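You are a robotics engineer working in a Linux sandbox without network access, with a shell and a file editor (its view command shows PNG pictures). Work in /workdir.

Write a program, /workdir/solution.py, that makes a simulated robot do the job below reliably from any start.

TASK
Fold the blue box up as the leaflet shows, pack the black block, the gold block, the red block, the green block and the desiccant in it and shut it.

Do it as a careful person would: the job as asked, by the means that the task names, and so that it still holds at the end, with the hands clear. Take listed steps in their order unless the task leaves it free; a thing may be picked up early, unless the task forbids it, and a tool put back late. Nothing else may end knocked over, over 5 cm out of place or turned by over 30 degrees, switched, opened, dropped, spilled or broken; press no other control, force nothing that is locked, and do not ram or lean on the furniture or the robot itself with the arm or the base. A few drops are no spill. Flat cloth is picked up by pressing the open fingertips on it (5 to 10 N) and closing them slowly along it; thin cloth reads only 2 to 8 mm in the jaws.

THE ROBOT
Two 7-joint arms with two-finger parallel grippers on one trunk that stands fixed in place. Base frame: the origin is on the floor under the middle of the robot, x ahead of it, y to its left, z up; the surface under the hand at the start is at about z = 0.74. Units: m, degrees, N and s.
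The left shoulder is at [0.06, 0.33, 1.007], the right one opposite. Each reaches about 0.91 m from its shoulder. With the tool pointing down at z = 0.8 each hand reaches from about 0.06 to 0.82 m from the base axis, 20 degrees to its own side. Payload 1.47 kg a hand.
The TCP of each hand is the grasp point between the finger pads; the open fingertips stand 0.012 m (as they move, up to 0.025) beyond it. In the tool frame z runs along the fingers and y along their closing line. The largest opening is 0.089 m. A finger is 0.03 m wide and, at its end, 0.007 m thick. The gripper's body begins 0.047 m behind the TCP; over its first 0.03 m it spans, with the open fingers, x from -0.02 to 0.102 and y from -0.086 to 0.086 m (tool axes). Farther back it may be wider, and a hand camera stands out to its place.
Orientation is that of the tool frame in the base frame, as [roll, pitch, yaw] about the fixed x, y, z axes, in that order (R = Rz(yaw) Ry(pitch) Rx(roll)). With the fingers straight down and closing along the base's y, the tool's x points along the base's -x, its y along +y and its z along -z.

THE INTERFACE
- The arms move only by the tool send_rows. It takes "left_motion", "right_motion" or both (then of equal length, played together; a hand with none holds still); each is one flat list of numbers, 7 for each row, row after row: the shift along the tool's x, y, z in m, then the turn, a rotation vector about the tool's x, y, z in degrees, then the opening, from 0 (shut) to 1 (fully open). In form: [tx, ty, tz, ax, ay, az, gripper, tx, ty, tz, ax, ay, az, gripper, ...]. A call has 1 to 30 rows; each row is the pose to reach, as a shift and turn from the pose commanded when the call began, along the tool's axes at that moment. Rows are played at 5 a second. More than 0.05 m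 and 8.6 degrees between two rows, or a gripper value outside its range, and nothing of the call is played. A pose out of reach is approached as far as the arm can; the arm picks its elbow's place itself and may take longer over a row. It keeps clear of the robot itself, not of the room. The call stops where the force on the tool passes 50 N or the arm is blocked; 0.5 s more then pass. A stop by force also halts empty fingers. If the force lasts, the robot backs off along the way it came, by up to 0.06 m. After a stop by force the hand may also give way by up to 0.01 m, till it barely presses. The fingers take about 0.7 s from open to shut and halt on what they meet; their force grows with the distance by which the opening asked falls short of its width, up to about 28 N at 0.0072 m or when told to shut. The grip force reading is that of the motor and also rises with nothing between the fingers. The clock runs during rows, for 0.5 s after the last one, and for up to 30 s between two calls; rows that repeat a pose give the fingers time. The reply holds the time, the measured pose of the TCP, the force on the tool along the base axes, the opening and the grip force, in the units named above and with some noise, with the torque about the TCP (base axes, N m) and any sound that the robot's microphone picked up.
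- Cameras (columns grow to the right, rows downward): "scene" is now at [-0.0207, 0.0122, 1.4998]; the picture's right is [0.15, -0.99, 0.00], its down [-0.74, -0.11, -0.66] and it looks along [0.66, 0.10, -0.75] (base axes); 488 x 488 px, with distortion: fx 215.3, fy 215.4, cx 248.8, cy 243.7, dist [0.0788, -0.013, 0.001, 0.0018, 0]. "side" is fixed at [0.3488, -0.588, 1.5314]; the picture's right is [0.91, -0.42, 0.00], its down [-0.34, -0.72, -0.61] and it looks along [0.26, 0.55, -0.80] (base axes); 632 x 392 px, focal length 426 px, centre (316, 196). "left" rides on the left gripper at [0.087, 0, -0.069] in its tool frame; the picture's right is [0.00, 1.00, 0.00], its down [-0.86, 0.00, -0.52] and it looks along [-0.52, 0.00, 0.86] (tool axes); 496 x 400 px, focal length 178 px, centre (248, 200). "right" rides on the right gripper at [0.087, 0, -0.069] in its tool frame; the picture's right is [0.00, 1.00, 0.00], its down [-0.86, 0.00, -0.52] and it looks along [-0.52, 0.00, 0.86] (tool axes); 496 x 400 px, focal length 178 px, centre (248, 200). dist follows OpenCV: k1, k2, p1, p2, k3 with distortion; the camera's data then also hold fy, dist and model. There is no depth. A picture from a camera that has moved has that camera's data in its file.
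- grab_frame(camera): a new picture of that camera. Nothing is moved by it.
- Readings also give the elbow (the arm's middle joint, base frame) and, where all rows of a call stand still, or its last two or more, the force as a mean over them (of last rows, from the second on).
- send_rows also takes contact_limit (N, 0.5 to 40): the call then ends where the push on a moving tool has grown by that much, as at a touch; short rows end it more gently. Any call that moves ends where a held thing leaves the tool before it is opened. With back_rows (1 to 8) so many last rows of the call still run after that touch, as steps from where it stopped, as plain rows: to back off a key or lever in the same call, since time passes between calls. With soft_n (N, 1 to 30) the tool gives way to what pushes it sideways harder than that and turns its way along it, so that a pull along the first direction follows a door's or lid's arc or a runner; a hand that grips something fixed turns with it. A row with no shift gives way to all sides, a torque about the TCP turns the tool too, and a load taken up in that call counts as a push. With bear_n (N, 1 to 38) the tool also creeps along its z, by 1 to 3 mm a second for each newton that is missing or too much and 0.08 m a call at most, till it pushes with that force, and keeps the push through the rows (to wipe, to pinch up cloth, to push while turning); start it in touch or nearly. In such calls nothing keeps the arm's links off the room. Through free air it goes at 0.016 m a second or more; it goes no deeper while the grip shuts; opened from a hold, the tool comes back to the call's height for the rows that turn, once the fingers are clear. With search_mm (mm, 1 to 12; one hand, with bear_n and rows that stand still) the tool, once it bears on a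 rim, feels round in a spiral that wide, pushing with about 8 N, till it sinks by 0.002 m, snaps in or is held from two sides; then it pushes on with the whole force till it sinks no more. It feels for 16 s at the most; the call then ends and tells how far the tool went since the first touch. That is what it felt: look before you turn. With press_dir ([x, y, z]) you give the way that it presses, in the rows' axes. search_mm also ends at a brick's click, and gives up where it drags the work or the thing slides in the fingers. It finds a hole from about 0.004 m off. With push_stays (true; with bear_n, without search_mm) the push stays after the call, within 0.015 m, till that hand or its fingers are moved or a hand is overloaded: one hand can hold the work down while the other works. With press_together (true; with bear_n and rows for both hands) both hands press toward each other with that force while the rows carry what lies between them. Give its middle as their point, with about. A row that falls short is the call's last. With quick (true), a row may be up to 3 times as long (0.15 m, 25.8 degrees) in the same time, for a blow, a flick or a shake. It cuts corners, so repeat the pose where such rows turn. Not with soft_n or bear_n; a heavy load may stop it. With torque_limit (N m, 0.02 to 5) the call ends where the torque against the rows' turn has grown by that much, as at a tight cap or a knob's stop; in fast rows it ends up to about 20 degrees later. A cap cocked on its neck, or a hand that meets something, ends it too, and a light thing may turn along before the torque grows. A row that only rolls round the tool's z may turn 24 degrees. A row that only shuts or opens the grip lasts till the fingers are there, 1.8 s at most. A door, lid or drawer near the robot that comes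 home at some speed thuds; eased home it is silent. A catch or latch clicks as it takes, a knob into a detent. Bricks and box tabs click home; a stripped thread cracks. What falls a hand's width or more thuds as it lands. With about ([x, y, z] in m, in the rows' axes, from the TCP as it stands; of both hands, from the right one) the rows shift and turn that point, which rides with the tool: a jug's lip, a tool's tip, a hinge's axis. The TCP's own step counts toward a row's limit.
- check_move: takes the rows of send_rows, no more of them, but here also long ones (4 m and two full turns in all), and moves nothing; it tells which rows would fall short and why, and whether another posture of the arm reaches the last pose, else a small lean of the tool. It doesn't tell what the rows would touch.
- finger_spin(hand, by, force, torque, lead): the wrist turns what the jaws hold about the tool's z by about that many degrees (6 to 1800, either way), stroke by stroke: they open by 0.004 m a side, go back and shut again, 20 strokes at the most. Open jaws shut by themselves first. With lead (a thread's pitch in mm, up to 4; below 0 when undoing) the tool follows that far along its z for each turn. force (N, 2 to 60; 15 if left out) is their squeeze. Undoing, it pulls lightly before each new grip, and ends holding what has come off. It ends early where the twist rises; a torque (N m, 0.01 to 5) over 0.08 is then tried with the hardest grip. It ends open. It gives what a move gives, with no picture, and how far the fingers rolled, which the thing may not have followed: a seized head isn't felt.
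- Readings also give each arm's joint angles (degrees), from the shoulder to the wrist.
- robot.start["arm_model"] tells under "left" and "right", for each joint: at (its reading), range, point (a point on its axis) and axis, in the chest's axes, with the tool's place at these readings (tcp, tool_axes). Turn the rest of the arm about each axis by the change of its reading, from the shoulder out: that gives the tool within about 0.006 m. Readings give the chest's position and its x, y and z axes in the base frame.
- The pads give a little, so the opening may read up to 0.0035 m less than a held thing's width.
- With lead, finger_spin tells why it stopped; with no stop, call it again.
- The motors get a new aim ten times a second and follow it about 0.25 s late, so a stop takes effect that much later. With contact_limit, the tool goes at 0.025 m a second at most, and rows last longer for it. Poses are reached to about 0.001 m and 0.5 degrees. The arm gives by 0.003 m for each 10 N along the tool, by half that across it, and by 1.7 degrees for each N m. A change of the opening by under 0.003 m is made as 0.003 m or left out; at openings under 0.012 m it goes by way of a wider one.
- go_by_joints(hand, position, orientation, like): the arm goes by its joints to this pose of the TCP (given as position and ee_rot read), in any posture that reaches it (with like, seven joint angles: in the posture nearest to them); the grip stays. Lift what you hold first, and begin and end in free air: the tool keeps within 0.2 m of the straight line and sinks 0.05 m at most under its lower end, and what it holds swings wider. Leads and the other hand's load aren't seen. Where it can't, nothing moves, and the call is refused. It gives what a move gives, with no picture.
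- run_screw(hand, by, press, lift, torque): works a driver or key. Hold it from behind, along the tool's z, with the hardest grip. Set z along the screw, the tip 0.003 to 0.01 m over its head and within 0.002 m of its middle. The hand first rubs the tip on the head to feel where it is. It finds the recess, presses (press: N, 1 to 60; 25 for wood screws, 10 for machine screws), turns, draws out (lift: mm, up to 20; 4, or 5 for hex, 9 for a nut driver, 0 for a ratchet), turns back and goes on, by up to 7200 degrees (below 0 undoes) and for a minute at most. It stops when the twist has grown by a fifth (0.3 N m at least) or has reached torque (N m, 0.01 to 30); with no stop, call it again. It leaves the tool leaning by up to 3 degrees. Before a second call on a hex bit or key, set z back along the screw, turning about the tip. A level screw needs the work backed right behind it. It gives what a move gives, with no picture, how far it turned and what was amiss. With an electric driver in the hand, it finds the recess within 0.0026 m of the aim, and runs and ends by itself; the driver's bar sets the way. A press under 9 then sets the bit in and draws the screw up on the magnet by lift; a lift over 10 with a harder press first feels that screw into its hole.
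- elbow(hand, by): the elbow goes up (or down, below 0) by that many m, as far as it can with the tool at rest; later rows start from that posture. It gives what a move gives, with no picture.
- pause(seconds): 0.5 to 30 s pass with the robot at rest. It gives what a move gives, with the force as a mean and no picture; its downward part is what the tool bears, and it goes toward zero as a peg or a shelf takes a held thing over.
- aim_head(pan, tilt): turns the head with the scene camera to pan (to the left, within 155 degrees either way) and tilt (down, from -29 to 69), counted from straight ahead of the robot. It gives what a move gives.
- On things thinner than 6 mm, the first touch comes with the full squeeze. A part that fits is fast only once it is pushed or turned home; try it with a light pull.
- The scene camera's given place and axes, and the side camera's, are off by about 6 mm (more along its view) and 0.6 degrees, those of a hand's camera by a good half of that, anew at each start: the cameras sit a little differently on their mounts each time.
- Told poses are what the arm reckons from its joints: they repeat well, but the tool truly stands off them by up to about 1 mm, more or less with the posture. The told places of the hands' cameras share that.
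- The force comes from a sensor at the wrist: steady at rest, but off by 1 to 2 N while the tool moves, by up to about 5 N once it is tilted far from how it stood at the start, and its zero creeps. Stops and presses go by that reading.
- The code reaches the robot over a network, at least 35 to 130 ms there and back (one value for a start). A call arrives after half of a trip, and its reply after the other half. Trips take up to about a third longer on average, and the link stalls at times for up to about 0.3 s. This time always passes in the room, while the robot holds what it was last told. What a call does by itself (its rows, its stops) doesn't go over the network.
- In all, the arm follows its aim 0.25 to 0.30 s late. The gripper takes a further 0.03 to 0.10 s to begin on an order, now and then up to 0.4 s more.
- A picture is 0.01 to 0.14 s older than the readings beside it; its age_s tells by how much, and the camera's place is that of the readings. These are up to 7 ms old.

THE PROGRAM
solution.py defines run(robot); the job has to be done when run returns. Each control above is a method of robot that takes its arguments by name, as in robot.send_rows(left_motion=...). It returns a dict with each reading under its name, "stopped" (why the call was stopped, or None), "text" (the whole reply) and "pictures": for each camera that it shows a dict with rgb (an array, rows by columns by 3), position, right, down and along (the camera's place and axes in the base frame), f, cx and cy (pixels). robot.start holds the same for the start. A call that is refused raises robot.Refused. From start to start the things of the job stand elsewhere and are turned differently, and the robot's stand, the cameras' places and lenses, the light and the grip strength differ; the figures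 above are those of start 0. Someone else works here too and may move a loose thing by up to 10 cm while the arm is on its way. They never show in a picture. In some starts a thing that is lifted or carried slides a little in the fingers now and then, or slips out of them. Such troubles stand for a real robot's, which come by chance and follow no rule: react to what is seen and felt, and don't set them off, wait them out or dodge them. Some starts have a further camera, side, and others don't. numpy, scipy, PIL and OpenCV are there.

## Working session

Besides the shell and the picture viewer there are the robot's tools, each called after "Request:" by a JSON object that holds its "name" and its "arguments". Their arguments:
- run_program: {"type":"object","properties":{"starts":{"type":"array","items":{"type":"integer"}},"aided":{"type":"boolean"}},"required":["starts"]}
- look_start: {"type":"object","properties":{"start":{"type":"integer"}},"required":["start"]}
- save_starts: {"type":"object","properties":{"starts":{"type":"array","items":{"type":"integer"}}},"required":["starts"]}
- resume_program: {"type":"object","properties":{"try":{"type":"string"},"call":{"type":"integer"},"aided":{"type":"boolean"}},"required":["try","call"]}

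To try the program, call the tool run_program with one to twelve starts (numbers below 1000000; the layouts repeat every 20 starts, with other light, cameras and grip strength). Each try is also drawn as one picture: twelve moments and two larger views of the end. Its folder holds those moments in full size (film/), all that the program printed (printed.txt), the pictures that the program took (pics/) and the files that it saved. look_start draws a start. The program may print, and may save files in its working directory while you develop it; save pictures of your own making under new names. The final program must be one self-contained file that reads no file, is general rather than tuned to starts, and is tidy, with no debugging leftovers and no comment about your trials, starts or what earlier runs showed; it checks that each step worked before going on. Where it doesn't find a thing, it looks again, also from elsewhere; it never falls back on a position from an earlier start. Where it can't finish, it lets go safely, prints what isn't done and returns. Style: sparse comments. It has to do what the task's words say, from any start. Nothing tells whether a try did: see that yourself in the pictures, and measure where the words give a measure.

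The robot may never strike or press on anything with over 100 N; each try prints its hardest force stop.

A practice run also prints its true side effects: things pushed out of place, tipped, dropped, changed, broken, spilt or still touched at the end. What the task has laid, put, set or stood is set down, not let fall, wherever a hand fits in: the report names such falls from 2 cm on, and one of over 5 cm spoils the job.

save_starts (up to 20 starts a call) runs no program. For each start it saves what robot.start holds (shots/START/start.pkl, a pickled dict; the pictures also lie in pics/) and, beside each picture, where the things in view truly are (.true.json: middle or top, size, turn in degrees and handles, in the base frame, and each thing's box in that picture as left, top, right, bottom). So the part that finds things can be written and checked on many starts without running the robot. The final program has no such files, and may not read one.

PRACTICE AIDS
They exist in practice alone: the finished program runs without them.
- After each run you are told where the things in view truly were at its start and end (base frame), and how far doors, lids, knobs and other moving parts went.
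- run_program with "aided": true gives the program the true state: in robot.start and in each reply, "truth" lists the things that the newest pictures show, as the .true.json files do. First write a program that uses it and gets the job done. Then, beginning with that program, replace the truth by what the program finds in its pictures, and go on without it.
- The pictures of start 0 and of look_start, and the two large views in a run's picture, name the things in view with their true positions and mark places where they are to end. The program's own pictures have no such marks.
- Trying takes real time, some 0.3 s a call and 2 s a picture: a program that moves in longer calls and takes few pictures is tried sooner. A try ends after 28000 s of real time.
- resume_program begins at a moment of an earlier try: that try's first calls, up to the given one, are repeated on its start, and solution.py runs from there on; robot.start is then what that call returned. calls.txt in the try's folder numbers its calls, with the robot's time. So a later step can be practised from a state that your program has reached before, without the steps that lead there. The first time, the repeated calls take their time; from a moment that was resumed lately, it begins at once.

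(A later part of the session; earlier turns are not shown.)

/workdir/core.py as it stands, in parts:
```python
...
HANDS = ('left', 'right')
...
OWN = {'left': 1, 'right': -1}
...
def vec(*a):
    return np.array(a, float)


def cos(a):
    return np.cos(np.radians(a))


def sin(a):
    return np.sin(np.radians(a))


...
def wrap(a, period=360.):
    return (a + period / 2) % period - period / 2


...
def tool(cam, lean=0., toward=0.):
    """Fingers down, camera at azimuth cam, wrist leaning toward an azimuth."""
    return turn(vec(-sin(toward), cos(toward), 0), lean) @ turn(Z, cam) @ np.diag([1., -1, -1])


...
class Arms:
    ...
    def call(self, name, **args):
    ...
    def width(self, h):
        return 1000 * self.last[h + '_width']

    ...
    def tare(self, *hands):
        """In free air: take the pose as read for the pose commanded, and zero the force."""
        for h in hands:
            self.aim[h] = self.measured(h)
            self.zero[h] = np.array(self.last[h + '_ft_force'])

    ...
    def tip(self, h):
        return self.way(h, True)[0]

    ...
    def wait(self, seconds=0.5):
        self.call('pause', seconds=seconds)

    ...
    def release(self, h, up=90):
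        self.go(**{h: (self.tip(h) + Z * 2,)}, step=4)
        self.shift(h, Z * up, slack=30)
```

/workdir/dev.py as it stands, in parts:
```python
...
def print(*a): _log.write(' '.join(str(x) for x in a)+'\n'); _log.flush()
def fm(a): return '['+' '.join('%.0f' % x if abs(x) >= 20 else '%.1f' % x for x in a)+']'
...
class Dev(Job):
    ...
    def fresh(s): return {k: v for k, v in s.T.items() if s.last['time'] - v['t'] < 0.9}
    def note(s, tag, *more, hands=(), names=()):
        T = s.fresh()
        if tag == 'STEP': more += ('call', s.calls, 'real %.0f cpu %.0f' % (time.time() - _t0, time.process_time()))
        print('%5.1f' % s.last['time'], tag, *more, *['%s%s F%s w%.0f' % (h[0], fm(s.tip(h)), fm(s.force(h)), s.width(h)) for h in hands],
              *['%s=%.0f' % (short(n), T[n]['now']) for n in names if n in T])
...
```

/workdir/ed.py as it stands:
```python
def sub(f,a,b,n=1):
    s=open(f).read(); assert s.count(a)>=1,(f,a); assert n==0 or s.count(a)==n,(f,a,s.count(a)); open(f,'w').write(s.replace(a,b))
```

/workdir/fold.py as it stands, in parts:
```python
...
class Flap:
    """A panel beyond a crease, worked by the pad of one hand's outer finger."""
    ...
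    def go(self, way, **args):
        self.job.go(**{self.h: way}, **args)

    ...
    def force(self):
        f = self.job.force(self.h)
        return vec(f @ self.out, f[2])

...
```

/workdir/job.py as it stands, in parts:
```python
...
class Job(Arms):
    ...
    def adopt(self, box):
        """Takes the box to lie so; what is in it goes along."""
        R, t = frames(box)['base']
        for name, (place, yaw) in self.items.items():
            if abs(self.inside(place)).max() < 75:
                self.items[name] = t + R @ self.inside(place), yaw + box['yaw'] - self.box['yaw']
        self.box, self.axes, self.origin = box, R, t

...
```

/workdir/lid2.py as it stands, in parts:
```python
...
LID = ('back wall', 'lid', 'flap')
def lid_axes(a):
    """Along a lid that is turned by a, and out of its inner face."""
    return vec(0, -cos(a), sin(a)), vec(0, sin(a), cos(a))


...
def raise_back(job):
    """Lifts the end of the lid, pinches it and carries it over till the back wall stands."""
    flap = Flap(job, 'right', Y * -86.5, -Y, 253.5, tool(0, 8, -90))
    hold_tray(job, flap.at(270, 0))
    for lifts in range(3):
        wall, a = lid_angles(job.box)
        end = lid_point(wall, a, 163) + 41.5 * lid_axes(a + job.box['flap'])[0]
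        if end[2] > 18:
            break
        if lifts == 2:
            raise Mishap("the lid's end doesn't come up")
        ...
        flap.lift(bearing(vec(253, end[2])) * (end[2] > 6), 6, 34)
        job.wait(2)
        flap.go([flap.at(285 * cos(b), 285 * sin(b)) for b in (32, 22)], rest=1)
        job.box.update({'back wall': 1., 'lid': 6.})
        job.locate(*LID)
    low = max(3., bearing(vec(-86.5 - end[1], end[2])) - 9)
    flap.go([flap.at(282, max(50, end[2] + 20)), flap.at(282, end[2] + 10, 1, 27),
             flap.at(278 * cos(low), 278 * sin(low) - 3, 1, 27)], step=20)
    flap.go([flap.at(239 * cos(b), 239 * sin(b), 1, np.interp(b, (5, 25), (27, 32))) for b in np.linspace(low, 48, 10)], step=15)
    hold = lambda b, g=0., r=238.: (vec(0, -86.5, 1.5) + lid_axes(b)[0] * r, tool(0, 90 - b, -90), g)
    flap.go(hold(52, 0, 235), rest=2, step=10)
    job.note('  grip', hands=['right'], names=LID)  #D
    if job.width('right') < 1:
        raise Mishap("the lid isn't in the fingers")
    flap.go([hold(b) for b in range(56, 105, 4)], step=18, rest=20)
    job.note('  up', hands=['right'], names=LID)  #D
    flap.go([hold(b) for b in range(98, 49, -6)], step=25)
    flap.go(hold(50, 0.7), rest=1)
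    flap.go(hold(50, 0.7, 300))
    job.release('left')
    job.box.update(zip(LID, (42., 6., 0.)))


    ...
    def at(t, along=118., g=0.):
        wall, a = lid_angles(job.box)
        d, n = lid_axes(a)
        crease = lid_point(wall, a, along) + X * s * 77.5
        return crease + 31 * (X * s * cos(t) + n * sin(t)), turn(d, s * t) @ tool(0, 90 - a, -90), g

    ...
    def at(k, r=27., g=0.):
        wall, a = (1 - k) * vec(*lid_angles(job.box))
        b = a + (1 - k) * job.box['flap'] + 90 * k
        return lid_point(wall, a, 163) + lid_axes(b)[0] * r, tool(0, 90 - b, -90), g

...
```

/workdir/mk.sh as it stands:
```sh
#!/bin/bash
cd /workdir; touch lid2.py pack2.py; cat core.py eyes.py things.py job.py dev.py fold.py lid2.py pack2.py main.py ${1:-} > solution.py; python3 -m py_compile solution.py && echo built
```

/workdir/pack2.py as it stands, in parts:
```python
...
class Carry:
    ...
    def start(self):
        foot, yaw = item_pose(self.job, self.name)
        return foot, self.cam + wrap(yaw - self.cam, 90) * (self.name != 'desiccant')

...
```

View /workdir/sheet.png

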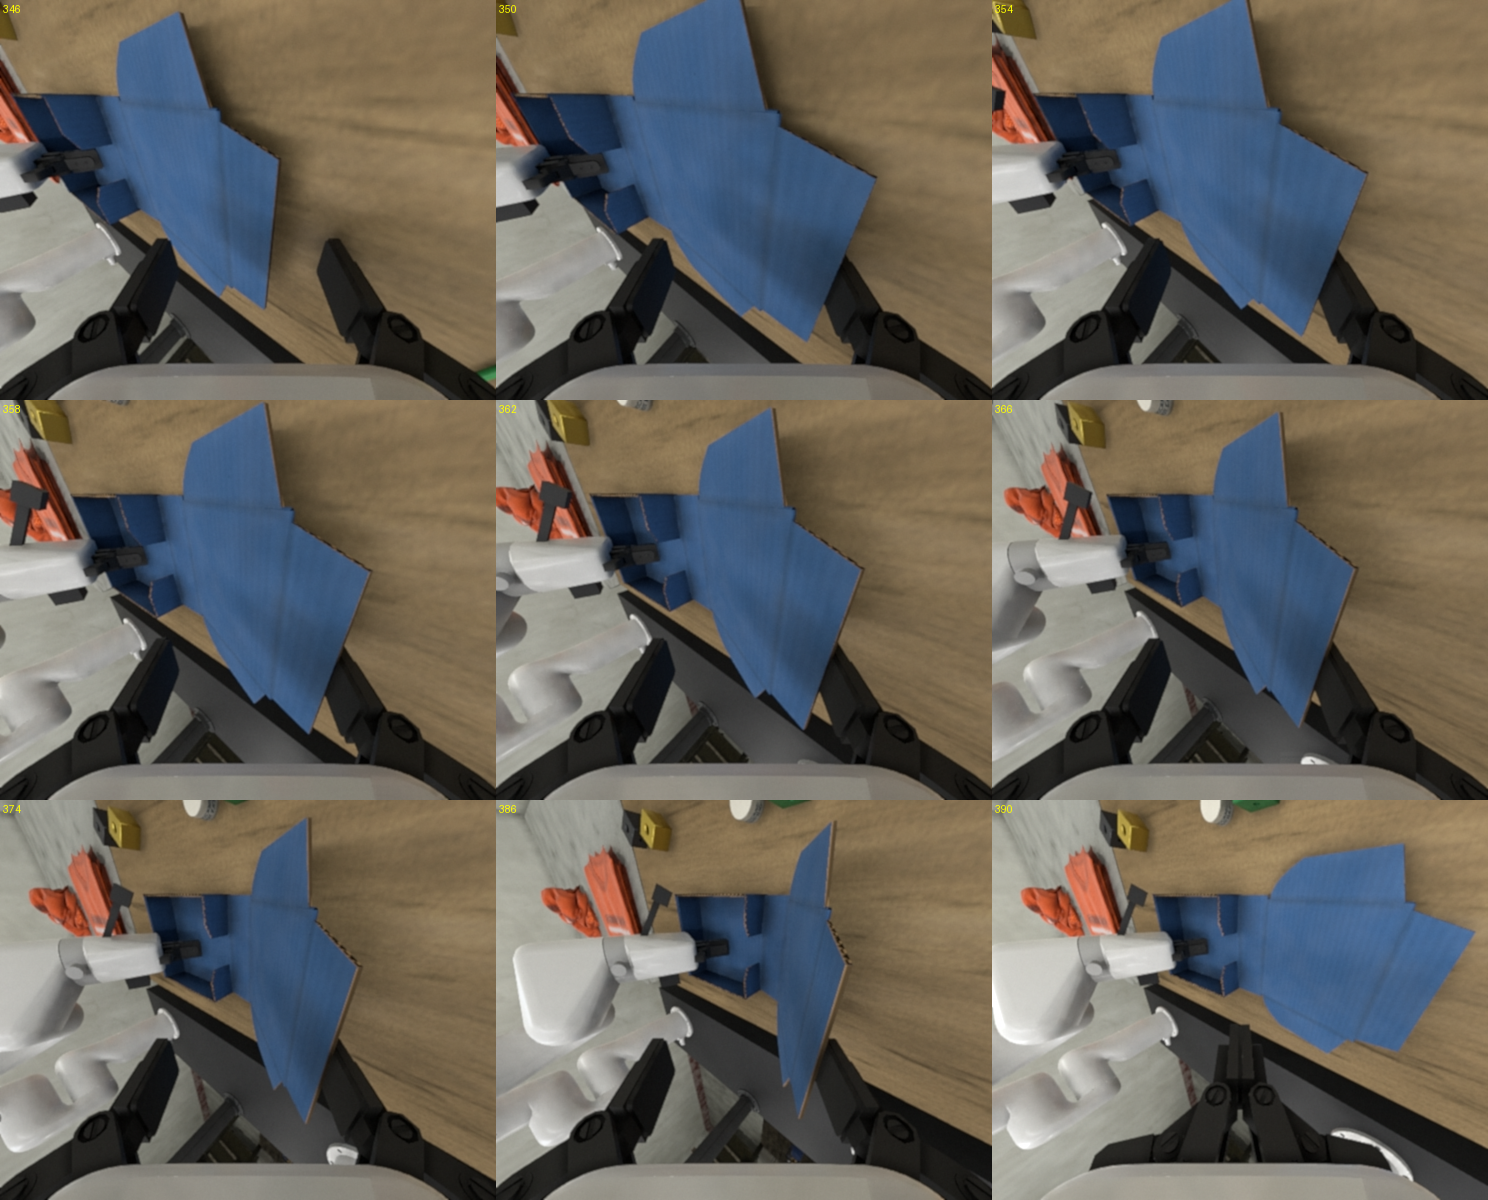

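```bash
cd /workdir; for d in runs/066_start* runs/065_start*; do awk '/STEP raising/{f=1} /STEP bending/{f=0} f&&/grip|  up|box/' $d/log.txt | cut -c1-110 | tail -4; echo; done | head -70
cat > tp2.py <<'P'


def run(robot):
    if 'arm_model' not in robot.start:
        robot.start['arm_model'] = {h: {'point': [[0.06, 0.33 * OWN[h], 0]]} for h in HANDS}
    job = Dev(robot)
    def truth(tag, cams=('right',)):
        for c in cams:
            job.call('grab_frame', camera=c)
        T = job.fresh()
        print(tag, {n: T[n]['now'] for n in LID if n in T}, 'tip', fm(job.tip('right')), 'F', fm(job.force('right')), 'w', job.width('right'), 'left', fm(job.tip('left')), fm(job.force('left')))
    truth('start', ('scene', 'left', 'right'))
    b = job.T['blue box']
    box = {**job.box, 'x': 1000 * b['centre'][0], 'y': 1000 * b['centre'][1], 'z': 740., 'yaw': wrap(b['yaw'] - 180)}
    job.adopt(box); job.tare('right')
    flap = Flap(job, 'right', Y * -86.5, -Y, 253.5, tool(0, 8, -90))
    scoop = lambda b, r: flap.at(r * cos(b), r * sin(b), 1, np.interp(b, (5, 25), (27, 32)))
    flap.go([scoop(b, np.interp(b, (15, 48), (239, 222))) for b in np.linspace(3, 48, 10)], step=15)
    truth('scooped')
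    hold = lambda b, r, g=0.: (vec(0, -86.5, 1.5) + lid_axes(b)[0] * r, tool(0, 90 - b, -90), g)
    flap.go(hold(52, 220), rest=2, step=10)
    truth('grip')
    job.zero['right'] = np.array(job.last['right_ft_force'])
    for r in range(223, 245, 3):
        flap.go(hold(52, r), rest=1)
        T = -job.force('right') @ lid_axes(52)[0]
        truth('r%d T%.1f' % (r, T))
        if T > 8:
            break
    r -= 2
    flap.go([hold(b, r) for b in range(56, 105, 4)], step=18, rest=20)
    truth('up')
    flap.go([hold(b, r) for b in range(98, 49, -6)], step=25)
    flap.go(hold(50, r, 0.7), rest=1)
    flap.go(hold(50, 300, 0.7))
    job.wait(3)
    truth('end', ('scene', 'left', 'right'))
P
./mk.sh tp2.py
```

```text
517.6  box [396 106 -0.4] 0.82 [-0.0 -0.8 -0.4] lid=8/ flap=5/1
528.8   grip r[-0.5 -231 187] F[0.8 -0.4 -0.9] w3 flap=-4
536.8   up r[-0.7 -29 233] F[1.2 -0.4 -0.2] w3 flap=-4
549.9  box [396 103 -0.4] 0.77 [-0.2 -2.6 -0.4] BW=37/ lid=11/16 flap=10/-1

540.9  box [389 107 0.8] 0.84 [-0.2 0.5 -0.2] lid=9/
551.9   grip r[0.6 -232 186] F[-1.5 -1.4 0.7] w3 flap=-5
559.8   up r[0.5 -29 232] F[-0.1 0.2 1.8] w3 BW=78 flap=-5
572.7  box [389 103 0.8] 0.78 [0.4 -1.8 -0.2] BW=37/ lid=11/16 flap=12/-1

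485.4  box [410 120 -0.7] 0.87 [1.4 -0.8 -0.7] lid=7/
496.8   grip r[0.5 -232 186] F[0.0 -2.2 1.5] w3 flap=-5
504.6   up r[-0.4 -28 232] F[-3.0 -0.5 1.0] w3 BW=80 flap=-5
517.1  box [409 118 -0.4] 0.80 [0.1 -2.4 -0.4] BW=38/ lid=10/14 flap=11/-1


457.3  box [398 59 -0.8] 0.85 [0.1 0.4 -0.8] lid=8/
468.1   grip r[-0.6 -232 187] F[-0.9 -2.9 1.1] w3 flap=-4
475.9   up r[-1.3 -28 233] F[-2.7 0.3 1.7] w3 BW=78 flap=-4
490.7  box [398 57 -0.7] 0.83 [0.1 -2.2 -0.7] BW=37/ lid=12/16 flap=9/-1 FBE=95/ NBE=95/

517.2  box [413 133 -0.9] 0.86 [1.2 -0.2 0.1] lid=6/
528.3   grip r[0.6 -233 188] F[0.6 -2.3 1.4] w3 flap=-5
536.2   up r[0.3 -30 234] F[-2.1 -1.1 -0.1] w3 BW=84 flap=-4
550.0  box [413 131 -1.1] 0.79 [0.5 -1.8 -0.1] BW=39/ lid=10/13 flap=6/-1

509.4  box [427 140 -0.5] 0.85 [-1.2 -0.8 0.5] lid=8/ flap=3/1
520.5   grip r[0.5 -232 187] F[0.1 -2.3 1.2] w3 flap=-5
528.4   up r[0.9 -28 232] F[1.4 -0.2 1.5] w3 flap=-5
543.0  box [427 138 -0.7] 0.84 [-0.6 -2.3 0.3] BW=36/ lid=12/15 flap=9/-1 NBE=96/

437.4  box [419 -2.5 0.9] 0.89 [0.0 1.5 -0.1] lid=7/
448.2   grip r[0.6 -231 187] F[-0.0 -3.1 1.0] w3 flap=-6
456.0   up r[0.9 -29 232] F[-0.1 -0.1 0.5] w3 BW=83 flap=-5
469.1  box [420 -4.6 1.0] 0.87 [0.5 -0.6 -0.0] BW=37/ lid=13/14 flap=4/-1


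449.1  box [383 47 0.9] 0.85 [-0.7 0.6 -0.1] WT=92/79 IW=87/100 lid=7/ flap=4/1
460.4   grip r[-0.5 -233 187] F[-1.8 -1.8 0.6] w3 flap=-5
468.3   up r[-0.3 -30 234] F[1.8 -0.9 -0.3] w3 BW=81 flap=-5
482.7  box [383 44 1.0] 0.78 [-0.6 -1.3 0.0] WT=92/79 IW=87/100 BW=38/ lid=11/14 flap=7/-1



434.9  box [397 52 -0.1] 0.79 [0.9 -0.1 -0.1] WT=92/80 IW=87/99 lid=7/
445.9   grip r[0.7 -231 188] F[1.8 -2.6 1.0] w3 flap=-5
453.6   up r[-0.3 -28 233] F[-3.0 -0.0 -0.2] w3 BW=82 flap=-5
467.1  box [395 50 0.2] 0.79 [-0.7 -1.9 0.2] WT=92/80 IW=87/99 BW=38/ lid=12/14 flap=6/-1


496.3  box [436 76 -0.5] 0.84 [-0.4 -0.6 0.5] lid=8/
507.6   grip r[0.2 -233 187] F[2.2 -2.4 1.2] w3 flap=-4
515.5   up r[0.7 -29 233] F[1.3 -0.3 1.6] w3 flap=-4
528.9  box [436 74 -0.6] 0.83 [-1.4 -2.3 0.4] BW=38/ lid=11/14 flap=9/-1 FBE=95/ NBE=98/

452.7  box [421 74 -5.7] 0.84 [1.6 -0.4 -0.7] lid=7/
463.7   grip r[0.6 -231 188] F[1.0 -2.5 1.7] w3 flap=-5
471.6   up r[-0.5 -28 232] F[0.1 -1.0 -0.4] w3 BW=86 flap=-4
485.3  box [419 72 -5.5] 0.74 [-0.2 -2.2 -0.5] BW=40/ lid=10/12 flap=6/-1

built
```

Request:
{"name": "resume_program", "arguments": {"try": "068_start508803", "call": 296, "aided": true}}

```text
start 508803: the program ran to its end; ended at 499 s after 25 calls; force stops 0; side effects: sb box is still touched; picture: runs/070_start508803/film.png
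truly, at the start (base frame, m): blue box middle [0.41, 0.049, 0.741], turned 157.0 degrees; black block middle [0.599, 0.31, 0.758], turned -54.0 degrees; blue box inside top [0.41, 0.047, 0.743], turned 157.0 degrees; gold block middle [0.586, 0.229, 0.758], turned 139.0 degrees; red block middle [0.638, -0.222, 0.758], turned 139.0 degrees; green block middle [0.593, -0.06, 0.758], turned -89.0 degrees; desiccant middle [0.583, 0.004, 0.754], turned -74.0 degrees; blue box wall top middle [0.465, 0.177, 0.741], turned to -0.0 degrees (shut 90.0, open 0.0); blue box front wall middle [0.454, 0.151, 0.741], turned to -0.0 degrees (shut 90.0, open 0.0); blue box inner wall middle [0.476, 0.202, 0.741], turned to 0.0 degrees (shut 90.0, open 0.0); blue box right front ear middle [0.357, 0.194, 0.741], turned to -0.0 degrees (shut 90.0, open 0.0); blue box right side middle [0.313, 0.09, 0.741], turned to 0.0 degrees (shut 90.0, open 0.0); blue box left front ear middle [0.552, 0.11, 0.741], turned to -0.0 degrees (shut 90.0, open 0.0); blue box lid middle [0.325, -0.151, 0.741], turned to 0.0 degrees (shut 90.0, open 0.0); blue box back wall middle [0.367, -0.054, 0.741], turned to -0.0 degrees (shut 90.0, open 0.0); blue box left lid wing middle [0.412, -0.192, 0.741], turned to 0.0 degrees (shut 90.0, open 0.0)
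truly, at the end (base frame, m): blue box middle [0.4, 0.06, 0.741], turned -180.0 degrees; black block middle [0.599, 0.31, 0.758], turned -54.0 degrees; blue box inside top [0.4, 0.058, 0.743], turned -180.0 degrees; gold block middle [0.586, 0.229, 0.758], turned 139.0 degrees; red block middle [0.638, -0.222, 0.758], turned 139.0 degrees; green block middle [0.593, -0.06, 0.758], turned -89.0 degrees; desiccant middle [0.583, 0.004, 0.754], turned -74.0 degrees; blue box inner wall middle [0.4, 0.139, 0.766], turned to 89.6 degrees (shut 90.0, open 0.0); blue box right side middle [0.319, 0.059, 0.766], turned to 89.2 degrees (shut 90.0, open 0.0); blue box wall top middle [0.4, 0.143, 0.791], turned to 89.6 degrees (shut 90.0, open 0.0); blue box lid flap middle [0.401, -0.174, 0.919], turned to -1.0 degrees (shut 90.0, open 0.0); blue box left side middle [0.482, 0.06, 0.766], turned to 89.9 degrees (shut 90.0, open 0.0); blue box right back ear middle [0.346, -0.022, 0.766], turned to 93.8 degrees (shut 90.0, open 0.0); blue box left back ear middle [0.455, -0.022, 0.766], turned to 93.3 degrees (shut 90.0, open 0.0); blue box back wall middle [0.401, -0.047, 0.756], turned to 36.7 degrees (shut 90.0, open 0.0); blue box lid middle [0.401, -0.114, 0.837], turned to 17.3 degrees (shut 90.0, open 0.0)
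truly, parts that move: blue box wall top turns from 90 (shut) to 0 (open) degrees: -0 at the start, -0 to 89.6 on the way, 89.6 at the end; blue box front wall turns from 90 (shut) to 0 (open) degrees: -0 at the start, -0 to 89.4 on the way, 89.4 at the end; blue box inner wall turns from 90 (shut) to 0 (open) degrees: 0 at the start, 0 to 89.6 on the way, 89.6 at the end; blue box right front ear turns from 90 (shut) to 0 (open) degrees: -0 at the start, -0 to -0 on the way, -0 at the end; blue box right side turns from 90 (shut) to 0 (open) degrees: 0 at the start, 0 to 89.2 on the way, 89.2 at the end; blue box left front ear turns from 90 (shut) to 0 (open) degrees: -0 at the start, -0 to 89.6 on the way, 89.6 at the end; blue box lid turns from 90 (shut) to 0 (open) degrees: 0 at the start, 0 to 46.2 on the way, 17.3 at the end; blue box back wall turns from 90 (shut) to 0 (open) degrees: -0 at the start, -0 to 88.7 on the way, 36.7 at the end
```

```bash
cd /workdir; cat runs/070_start508803/log.txt
```

```text
start {'back wall': 0.1, 'lid': 7.9, 'flap': 1.0} tip [-79 -265 37] F [-0.7 -0.6 0.1] w 88.9 left [-89 61 4.2] [-0.5 2.6 23]
scooped {'back wall': 15.4, 'lid': 41.0, 'flap': 2.0} tip [0.3 -201 194] F [-0.1 -0.4 -0.5] w 88.9 left [-9.1 -0.2 4.2] [-0.6 2.5 23]
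grip {'back wall': 15.8, 'lid': 46.2, 'flap': -9.4} tip [0.2 -223 175] F [-1.0 -1.6 0.2] w 3.1 left [-9.1 -0.3 4.2] [-0.8 2.5 24]
r223 T1.9 {'back wall': 19.1, 'flap': -8.8} tip [0.4 -224 177] F [1.3 1.5 -1.2] w 3.1 left [-9.1 -0.3 4.2] [-0.8 2.4 24]
r226 T3.6 {'back wall': 24.7, 'flap': -7.5} tip [0.1 -225 179] F [1.6 2.3 -2.8] w 3.1 left [-9.1 -0.4 4.2] [-1.0 2.5 24]
r229 T5.3 {'back wall': 29.3, 'flap': -6.3} tip [0.2 -227 181] F [-1.0 3.4 -4.1] w 3.1 left [-9.1 -0.4 4.2] [-0.6 2.1 24]
r232 T8.0 {'back wall': 33.8, 'lid': 23.4, 'flap': -4.9} tip [0.1 -228 182] F [1.0 5.1 -6.2] w 2.7 left [-9.1 -0.5 4.2] [-0.9 2.2 24]
up {'back wall': 88.7, 'lid': 20.1, 'flap': -4.6} tip [0.6 -31 224] F [-1.3 0.2 -5.6] w 3.1 left [-8.5 -0.8 4.0] [0.5 1.3 23]
end {'back wall': 36.7, 'lid': 17.3, 'flap': -1.0} tip [1.2 -280 231] F [0.3 1.8 -0.2] w 62.0 left [-8.8 -1.1 4.0] [-0.2 1.0 23]
```

```bash
cd /workdir; python3 - <<'P'
from ed import sub
sub('lid2.py','''    """Lifts the end of the lid, pinches it and carries it over till the back wall stands."""
    flap =''','''    """Lifts the end of the lid, pinches it, draws it taut and carries it over till the back wall stands."""
    def scoop(b):
        r = np.interp(b, (15, 48), (239, 222))
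        return flap.at(r * cos(b), r * sin(b), 1, np.interp(b, (5, 25), (27, 32)))

    def hold(b, r, g=0.):
        return vec(0, -86.5, 1.5) + lid_axes(b)[0] * r, tool(0, 90 - b, -90), g

    flap =''')
sub('lid2.py','''    flap.go([flap.at(239 * cos(b), 239 * sin(b), 1, np.interp(b, (5, 25), (27, 32))) for b in np.linspace(low, 48, 10)], step=15)
    hold = lambda b, g=0., r=238.: (vec(0, -86.5, 1.5) + lid_axes(b)[0] * r, tool(0, 90 - b, -90), g)
    flap.go(hold(52, 0, 235), rest=2, step=10)
''','''    flap.go([scoop(b) for b in np.linspace(low, 48, 10)], step=15)
    flap.go(hold(52, 220), rest=2, step=10)
''')
sub('lid2.py','''    flap.go([hold(b) for b in range(56, 105, 4)], step=18, rest=20)
''','''    job.tare('right')
    for r in range(221, 242, 3):
        flap.go(hold(52, r + 2), rest=1)
        job.note('  taut', r, hands=['right'], names=LID)  #D
        if job.force('right') @ lid_axes(52)[0] < -6:
            break
    flap.go([hold(b, r) for b in range(56, 105, 4)], step=18, rest=20)
''')
sub('lid2.py','''    flap.go([hold(b) for b in range(98, 49, -6)], step=25)
    flap.go(hold(50, 0.7), rest=1)
    flap.go(hold(50, 0.7, 300))
    job.release('left')
    job.box.update(zip(LID, (42., 6., 0.)))''','''    flap.go([hold(b, r) for b in range(98, 49, -6)], step=25)
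    flap.go(hold(50, r, 0.7), rest=1)
    flap.go(hold(50, 300, 0.7))
    job.release('left')
    job.box.update(zip(LID, (38., 14., 0.)))''')
P
bash final.sh; python3 -m py_compile solution.py; sed -n '/^def raise_back/,/^def bend_wing/p' solution.py; mkdir -p old/071; cp core.py eyes.py things.py job.py fold.py lid2.py pack2.py main.py dev.py solution.py old/071/
```

```text
once: ['run'] []
unused globals ['run']
job attrs missing set()
1601 lines; longest [123, 124, 124, 125, 126, 128, 128, 129]
def raise_back(job):
    """Lifts the end of the lid, pinches it, draws it taut and carries it over till the back wall stands."""
    def scoop(b):
        r = np.interp(b, (15, 48), (239, 222))
        return flap.at(r * cos(b), r * sin(b), 1, np.interp(b, (5, 25), (27, 32)))

    def hold(b, r, g=0.):
        return vec(0, -86.5, 1.5) + lid_axes(b)[0] * r, tool(0, 90 - b, -90), g

    flap = Flap(job, 'right', Y * -86.5, -Y, 253.5, tool(0, 8, -90))
    hold_tray(job, flap.at(270, 0))
    for lifts in range(3):
        wall, a = lid_angles(job.box)
        end = lid_point(wall, a, 163) + 41.5 * lid_axes(a + job.box['flap'])[0]
        if end[2] > 18:
            break
        if lifts == 2:
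            raise Mishap("the lid's end doesn't come up")
        flap.feel_floor()
        flap.lift(bearing(vec(253, end[2])) * (end[2] > 6), 6, 34)
        job.wait(2)
        flap.go([flap.at(285 * cos(b), 285 * sin(b)) for b in (32, 22)], rest=1)
        job.box.update({'back wall': 1., 'lid': 6.})
        job.locate(*LID)
    low = max(3., bearing(vec(-86.5 - end[1], end[2])) - 9)
    flap.go([flap.at(282, max(50, end[2] + 20)), flap.at(282, end[2] + 10, 1, 27),
             flap.at(278 * cos(low), 278 * sin(low) - 3, 1, 27)], step=20)
    flap.go([scoop(b) for b in np.linspace(low, 48, 10)], step=15)
    flap.go(hold(52, 220), rest=2, step=10)
    if job.width('right') < 1:
        raise Mishap("the lid isn't in the fingers")
    job.tare('right')
    for r in range(221, 242, 3):
        flap.go(hold(52, r + 2), rest=1)
        if job.force('right') @ lid_axes(52)[0] < -6:
            break
    flap.go([hold(b, r) for b in range(56, 105, 4)], step=18, rest=20)
    flap.go([hold(b, r) for b in range(98, 49, -6)], step=25)
    flap.go(hold(50, r, 0.7), rest=1)
    flap.go(hold(50, 300, 0.7))
    job.release('left')
    job.box.update(zip(LID, (38., 14., 0.)))


def bend_wing(job, s):
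```

Request:
{"name": "run_program", "arguments": {"starts": [604720,88164,517346,239572,760913,145095,931837,452659,308443,677234,19921,843510], "aided": false}}

```text
start 604720: the program ran to its end; ended at 849 s after 547 calls; force stops 0; side effects: none; picture: runs/071_start604720/film.png
truly, at the start (base frame, m): blue box middle [0.521, -0.017, 0.741], turned 147.0 degrees; black block middle [0.739, 0.1, 0.758], turned -96.0 degrees; blue box inside top [0.52, -0.019, 0.743], turned 147.0 degrees; gold block middle [0.771, 0.278, 0.758], turned -31.0 degrees; red block middle [0.743, 0.029, 0.758], turned -79.0 degrees; green block middle [0.738, -0.087, 0.758], turned -122.0 degrees; desiccant middle [0.691, -0.18, 0.754], turned 65.0 degrees; blue box left back ear middle [0.549, -0.168, 0.741], turned to 0.0 degrees (shut 90.0, open 0.0); blue box left lid wing middle [0.481, -0.255, 0.741], turned to 0.0 degrees (shut 90.0, open 0.0); blue box left side middle [0.61, -0.075, 0.741], turned to -0.0 degrees (shut 90.0, open 0.0); blue box back wall middle [0.46, -0.111, 0.741], turned to -0.0 degrees (shut 90.0, open 0.0); green air plug middle [0.627, -0.446, 0.747], turned 90.0 degrees; blue box lid middle [0.403, -0.199, 0.741], turned to -0.0 degrees (shut 90.0, open 0.0); green air plug middle [0.627, -0.494, 0.747], turned 90.0 degrees; blue box left front ear middle [0.671, 0.019, 0.741], turned to -0.0 degrees (shut 90.0, open 0.0); green air line middle [0.506, -0.47, 0.743]
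truly, at the end (base frame, m): blue box middle [0.514, -0.035, 0.741], turned 178.0 degrees; black block middle [0.556, -0.005, 0.761], turned -92.0 degrees; blue box inside top [0.514, -0.036, 0.743], turned 178.0 degrees; gold block middle [0.555, -0.074, 0.761], turned -1.0 degrees; red block middle [0.51, -0.004, 0.761], turned -92.0 degrees; green block middle [0.51, -0.073, 0.761], turned -2.0 degrees; desiccant middle [0.465, -0.036, 0.757], turned 65.0 degrees; blue box wall top middle [0.517, 0.049, 0.791], turned to 90.1 degrees (shut 90.0, open 0.0); blue box front wall middle [0.517, 0.052, 0.766], turned to 89.4 degrees (shut 90.0, open 0.0); blue box inner wall middle [0.517, 0.045, 0.766], turned to 89.1 degrees (shut 90.0, open 0.0); blue box lid flap middle [0.517, 0.042, 0.766], turned to 89.6 degrees (shut 90.0, open 0.0); blue box left front ear middle [0.57, 0.047, 0.766], turned to 89.6 degrees (shut 90.0, open 0.0); blue box right front ear middle [0.465, 0.051, 0.766], turned to 89.6 degrees (shut 90.0, open 0.0); blue box lid middle [0.514, -0.039, 0.788], turned to 90.8 degrees (shut 90.0, open 0.0); blue box back wall middle [0.511, -0.121, 0.766], turned to 90.6 degrees (shut 90.0, open 0.0); blue box left back ear middle [0.566, -0.118, 0.766], turned to 93.8 degrees (shut 90.0, open 0.0)
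truly, parts that move: blue box left back ear turns from 90 (shut) to 0 (open) degrees: 0 at the start, -34.6 to 164.6 on the way, 93.8 at the end; blue box left lid wing turns from 90 (shut) to 0 (open) degrees: 0 at the start, 0 to 95.3 on the way, 87.8 at the end; blue box left side turns from 90 (shut) to 0 (open) degrees: -0 at the start, -0 to 148.5 on the way, 89.6 at the end; blue box back wall turns from 90 (shut) to 0 (open) degrees: -0 at the start, -0 to 90.6 on the way, 90.6 at the end; blue box lid turns from 90 (shut) to 0 (open) degrees: -0 at the start, -0.3 to 90.8 on the way, 90.8 at the end; blue box left front ear turns from 90 (shut) to 0 (open) degrees: -0 at the start, -34.7 to 138 on the way, 89.6 at the end; blue box lid flap turns from 90 (shut) to 0 (open) degrees: 0 at the start, -9.4 to 152.9 on the way, 89.6 at the end; blue box inner wall turns from 90 (shut) to 0 (open) degrees: -0 at the start, -9.5 to 109 on the way, 89.1 at the end
The box is folded, packed and shut.

start 88164: the program ran to its end; ended at 830 s after 546 calls; force stops 0; side effects: none; picture: runs/071_start88164/film.png
truly, at the start (base frame, m): blue box middle [0.564, -0.011, 0.741], turned 167.0 degrees; black block middle [0.782, 0.258, 0.758], turned -31.0 degrees; blue box inside top [0.563, -0.012, 0.743], turned 167.0 degrees; gold block middle [0.787, 0.107, 0.758], turned -18.0 degrees; red block middle [0.795, 0.027, 0.758], turned -75.0 degrees; green block middle [0.787, -0.062, 0.758], turned -100.0 degrees; desiccant middle [0.786, -0.203, 0.754], turned 1.0 degrees; blue box right front ear middle [0.486, 0.123, 0.741], turned to -0.0 degrees (shut 90.0, open 0.0); blue box right lid wing middle [0.42, -0.203, 0.741],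 turned to 0.0 degrees (shut 90.0, open 0.0); blue box lid middle [0.514, -0.222, 0.741], turned to 0.0 degrees (shut 90.0, open 0.0); blue box right back ear middle [0.435, -0.094, 0.741], turned to 0.0 degrees (shut 90.0, open 0.0); blue box lid flap middle [0.491, -0.321, 0.741], turned to 0.0 degrees (shut 90.0, open 0.0); blue box back wall middle [0.538, -0.119, 0.741], turned to -0.0 degrees (shut 90.0, open 0.0); blue box right side middle [0.46, 0.014, 0.741], turned to 0.0 degrees (shut 90.0, open 0.0); blue box inner wall middle [0.602, 0.152, 0.741], turned to 0.0 degrees (shut 90.0, open 0.0); blue box wall top middle [0.595, 0.125, 0.741], turned to -0.0 degrees (shut 90.0, open 0.0)
truly, at the end (base frame, m): blue box middle [0.523, -0.047, 0.741], turned -177.0 degrees; black block middle [0.564, -0.014, 0.761], turned 3.0 degrees; blue box inside top [0.524, -0.049, 0.743], turned -177.0 degrees; gold block middle [0.57, -0.083, 0.761], turned 3.0 degrees; red block middle [0.516, -0.017, 0.761], turned -87.0 degrees; green block middle [0.52, -0.085, 0.761], turned -87.0 degrees; desiccant middle [0.474, -0.053, 0.757], turned 0.0 degrees; blue box wall top middle [0.52, 0.036, 0.791], turned to 89.3 degrees (shut 90.0, open 0.0); blue box front wall middle [0.519, 0.04, 0.766], turned to 89.4 degrees (shut 90.0, open 0.0); blue box lid flap middle [0.52, 0.029, 0.767], turned to 89.9 degrees (shut 90.0, open 0.0); blue box inner wall middle [0.52, 0.033, 0.766], turned to 89.8 degrees (shut 90.0, open 0.0); blue box right front ear middle [0.467, 0.034, 0.766], turned to 89.6 degrees (shut 90.0, open 0.0); blue box left front ear middle [0.572, 0.039, 0.766], turned to 89.6 degrees (shut 90.0, open 0.0); blue box lid middle [0.524, -0.052, 0.789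], turned to 90.5 degrees (shut 90.0, open 0.0); blue box back wall middle [0.527, -0.133, 0.766], turned to 90.6 degrees (shut 90.0, open 0.0); blue box left back ear middle [0.581, -0.126, 0.766], turned to 92.9 degrees (shut 90.0, open 0.0)
truly, parts that move: blue box right front ear turns from 90 (shut) to 0 (open) degrees: -0 at the start, -26.5 to 141.5 on the way, 89.6 at the end; blue box right lid wing turns from 90 (shut) to 0 (open) degrees: 0 at the start, -0.2 to 94 on the way, 87.8 at the end; blue box lid turns from 90 (shut) to 0 (open) degrees: 0 at the start, -0.3 to 90.5 on the way, 90.5 at the end; blue box right back ear turns from 90 (shut) to 0 (open) degrees: 0 at the start, -26.5 to 164.7 on the way, 94 at the end; blue box lid flap turns from 90 (shut) to 0 (open) degrees: 0 at the start, -9.4 to 154.2 on the way, 89.9 at the end; blue box back wall turns from 90 (shut) to 0 (open) degrees: -0 at the start, -0 to 90.6 on the way, 90.6 at the end; blue box right side turns from 90 (shut) to 0 (open) degrees: 0 at the start, 0 to 145.8 on the way, 89.2 at the end; blue box inner wall turns from 90 (shut) to 0 (open) degrees: 0 at the start, -9.4 to 108.9 on the way, 89.8 at the end
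The box is folded, packed and shut.

start 517346: the program ran to its end; ended at 898 s after 556 calls; force stops 0; side effects: none; picture: runs/071_start517346/film.png
truly, at the start (base frame, m): blue box middle [0.506, -0.086, 0.741], turned 176.0 degrees; black block middle [0.696, 0.237, 0.758], turned 26.0 degrees; blue box inside top [0.506, -0.088, 0.743], turned 176.0 degrees; gold block middle [0.676, 0.106, 0.758], turned -85.0 degrees; red block middle [0.69, -0.049, 0.758], turned -86.0 degrees; green block middle [0.673, -0.13, 0.758], turned 65.0 degrees; desiccant middle [0.663, -0.277, 0.754], turned 104.0 degrees; blue box inner wall middle [0.518, 0.08, 0.741], turned to 0.0 degrees (shut 90.0, open 0.0); blue box wall top middle [0.516, 0.053, 0.741], turned to -0.0 degrees (shut 90.0, open 0.0); blue box front wall middle [0.514, 0.025, 0.741], turned to -0.0 degrees (shut 90.0, open 0.0); blue box right front ear middle [0.408, 0.033, 0.741], turned to -0.0 degrees (shut 90.0, open 0.0); blue box right back ear middle [0.393, -0.19, 0.741], turned to 0.0 degrees (shut 90.0, open 0.0); blue box back wall middle [0.499, -0.197, 0.741], turned to -0.0 degrees (shut 90.0, open 0.0); blue box left front ear middle [0.62, 0.019, 0.741], turned to -0.0 degrees (shut 90.0, open 0.0); blue box right side middle [0.401, -0.079, 0.741], turned to 0.0 degrees (shut 90.0, open 0.0); blue box right lid wing middle [0.396, -0.3, 0.741], turned to 0.0 degrees (shut 90.0, open 0.0)
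truly, at the end (base frame, m): blue box middle [0.483, -0.055, 0.741], turned 178.0 degrees; black block middle [0.526, -0.026, 0.761], turned -2.0 degrees; blue box inside top [0.483, -0.056, 0.743], turned 178.0 degrees; gold block middle [0.525, -0.095, 0.761], turned -91.0 degrees; red block middle [0.479, -0.025, 0.761], turned -92.0 degrees; green block middle [0.479, -0.094, 0.761], turned -2.0 degrees; desiccant middle [0.433, -0.057, 0.757], turned 104.0 degrees; blue box wall top middle [0.486, 0.029, 0.791], turned to 90.2 degrees (shut 90.0, open 0.0); blue box front wall middle [0.486, 0.032, 0.766], turned to 89.4 degrees (shut 90.0, open 0.0); blue box inner wall middle [0.486, 0.025, 0.766], turned to 88.9 degrees (shut 90.0, open 0.0); blue box lid flap middle [0.486, 0.022, 0.766], turned to 89.5 degrees (shut 90.0, open 0.0); blue box left front ear middle [0.539, 0.027, 0.766], turned to 89.6 degrees (shut 90.0, open 0.0); blue box right front ear middle [0.434, 0.031, 0.766], turned to 89.6 degrees (shut 90.0, open 0.0); blue box lid middle [0.483, -0.059, 0.788], turned to 90.9 degrees (shut 90.0, open 0.0); blue box back wall middle [0.48, -0.141, 0.766], turned to 90.6 degrees (shut 90.0, open 0.0); blue box left back ear middle [0.535, -0.138, 0.766], turned to 92.6 degrees (shut 90.0, open 0.0)
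truly, parts that move: blue box inner wall turns from 90 (shut) to 0 (open) degrees: 0 at the start, -9 to 107.8 on the way, 88.9 at the end; blue box wall top turns from 90 (shut) to 0 (open) degrees: -0 at the start, -0 to 97.2 on the way, 90.2 at the end; blue box front wall turns from 90 (shut) to 0 (open) degrees: -0 at the start, -0.1 to 90.7 on the way, 89.4 at the end; blue box right front ear turns from 90 (shut) to 0 (open) degrees: -0 at the start, -27.9 to 139.1 on the way, 89.6 at the end; blue box right back ear turns from 90 (shut) to 0 (open) degrees: 0 at the start, -27.9 to 160.7 on the way, 91.7 at the end; blue box back wall turns from 90 (shut) to 0 (open) degrees: -0 at the start, -0.1 to 90.6 on the way, 90.6 at the end; blue box left front ear turns from 90 (shut) to 0 (open) degrees: -0 at the start, -37.9 to 140.8 on the way, 89.6 at the end; blue box right side turns from 90 (shut) to 0 (open) degrees: 0 at the start, 0 to 146.6 on the way, 89.2 at the end
The box is folded, packed and shut.

start 239572: the program ran to its end; ended at 861 s after 552 calls; force stops 0; side effects: none; picture: runs/071_start239572/film.png
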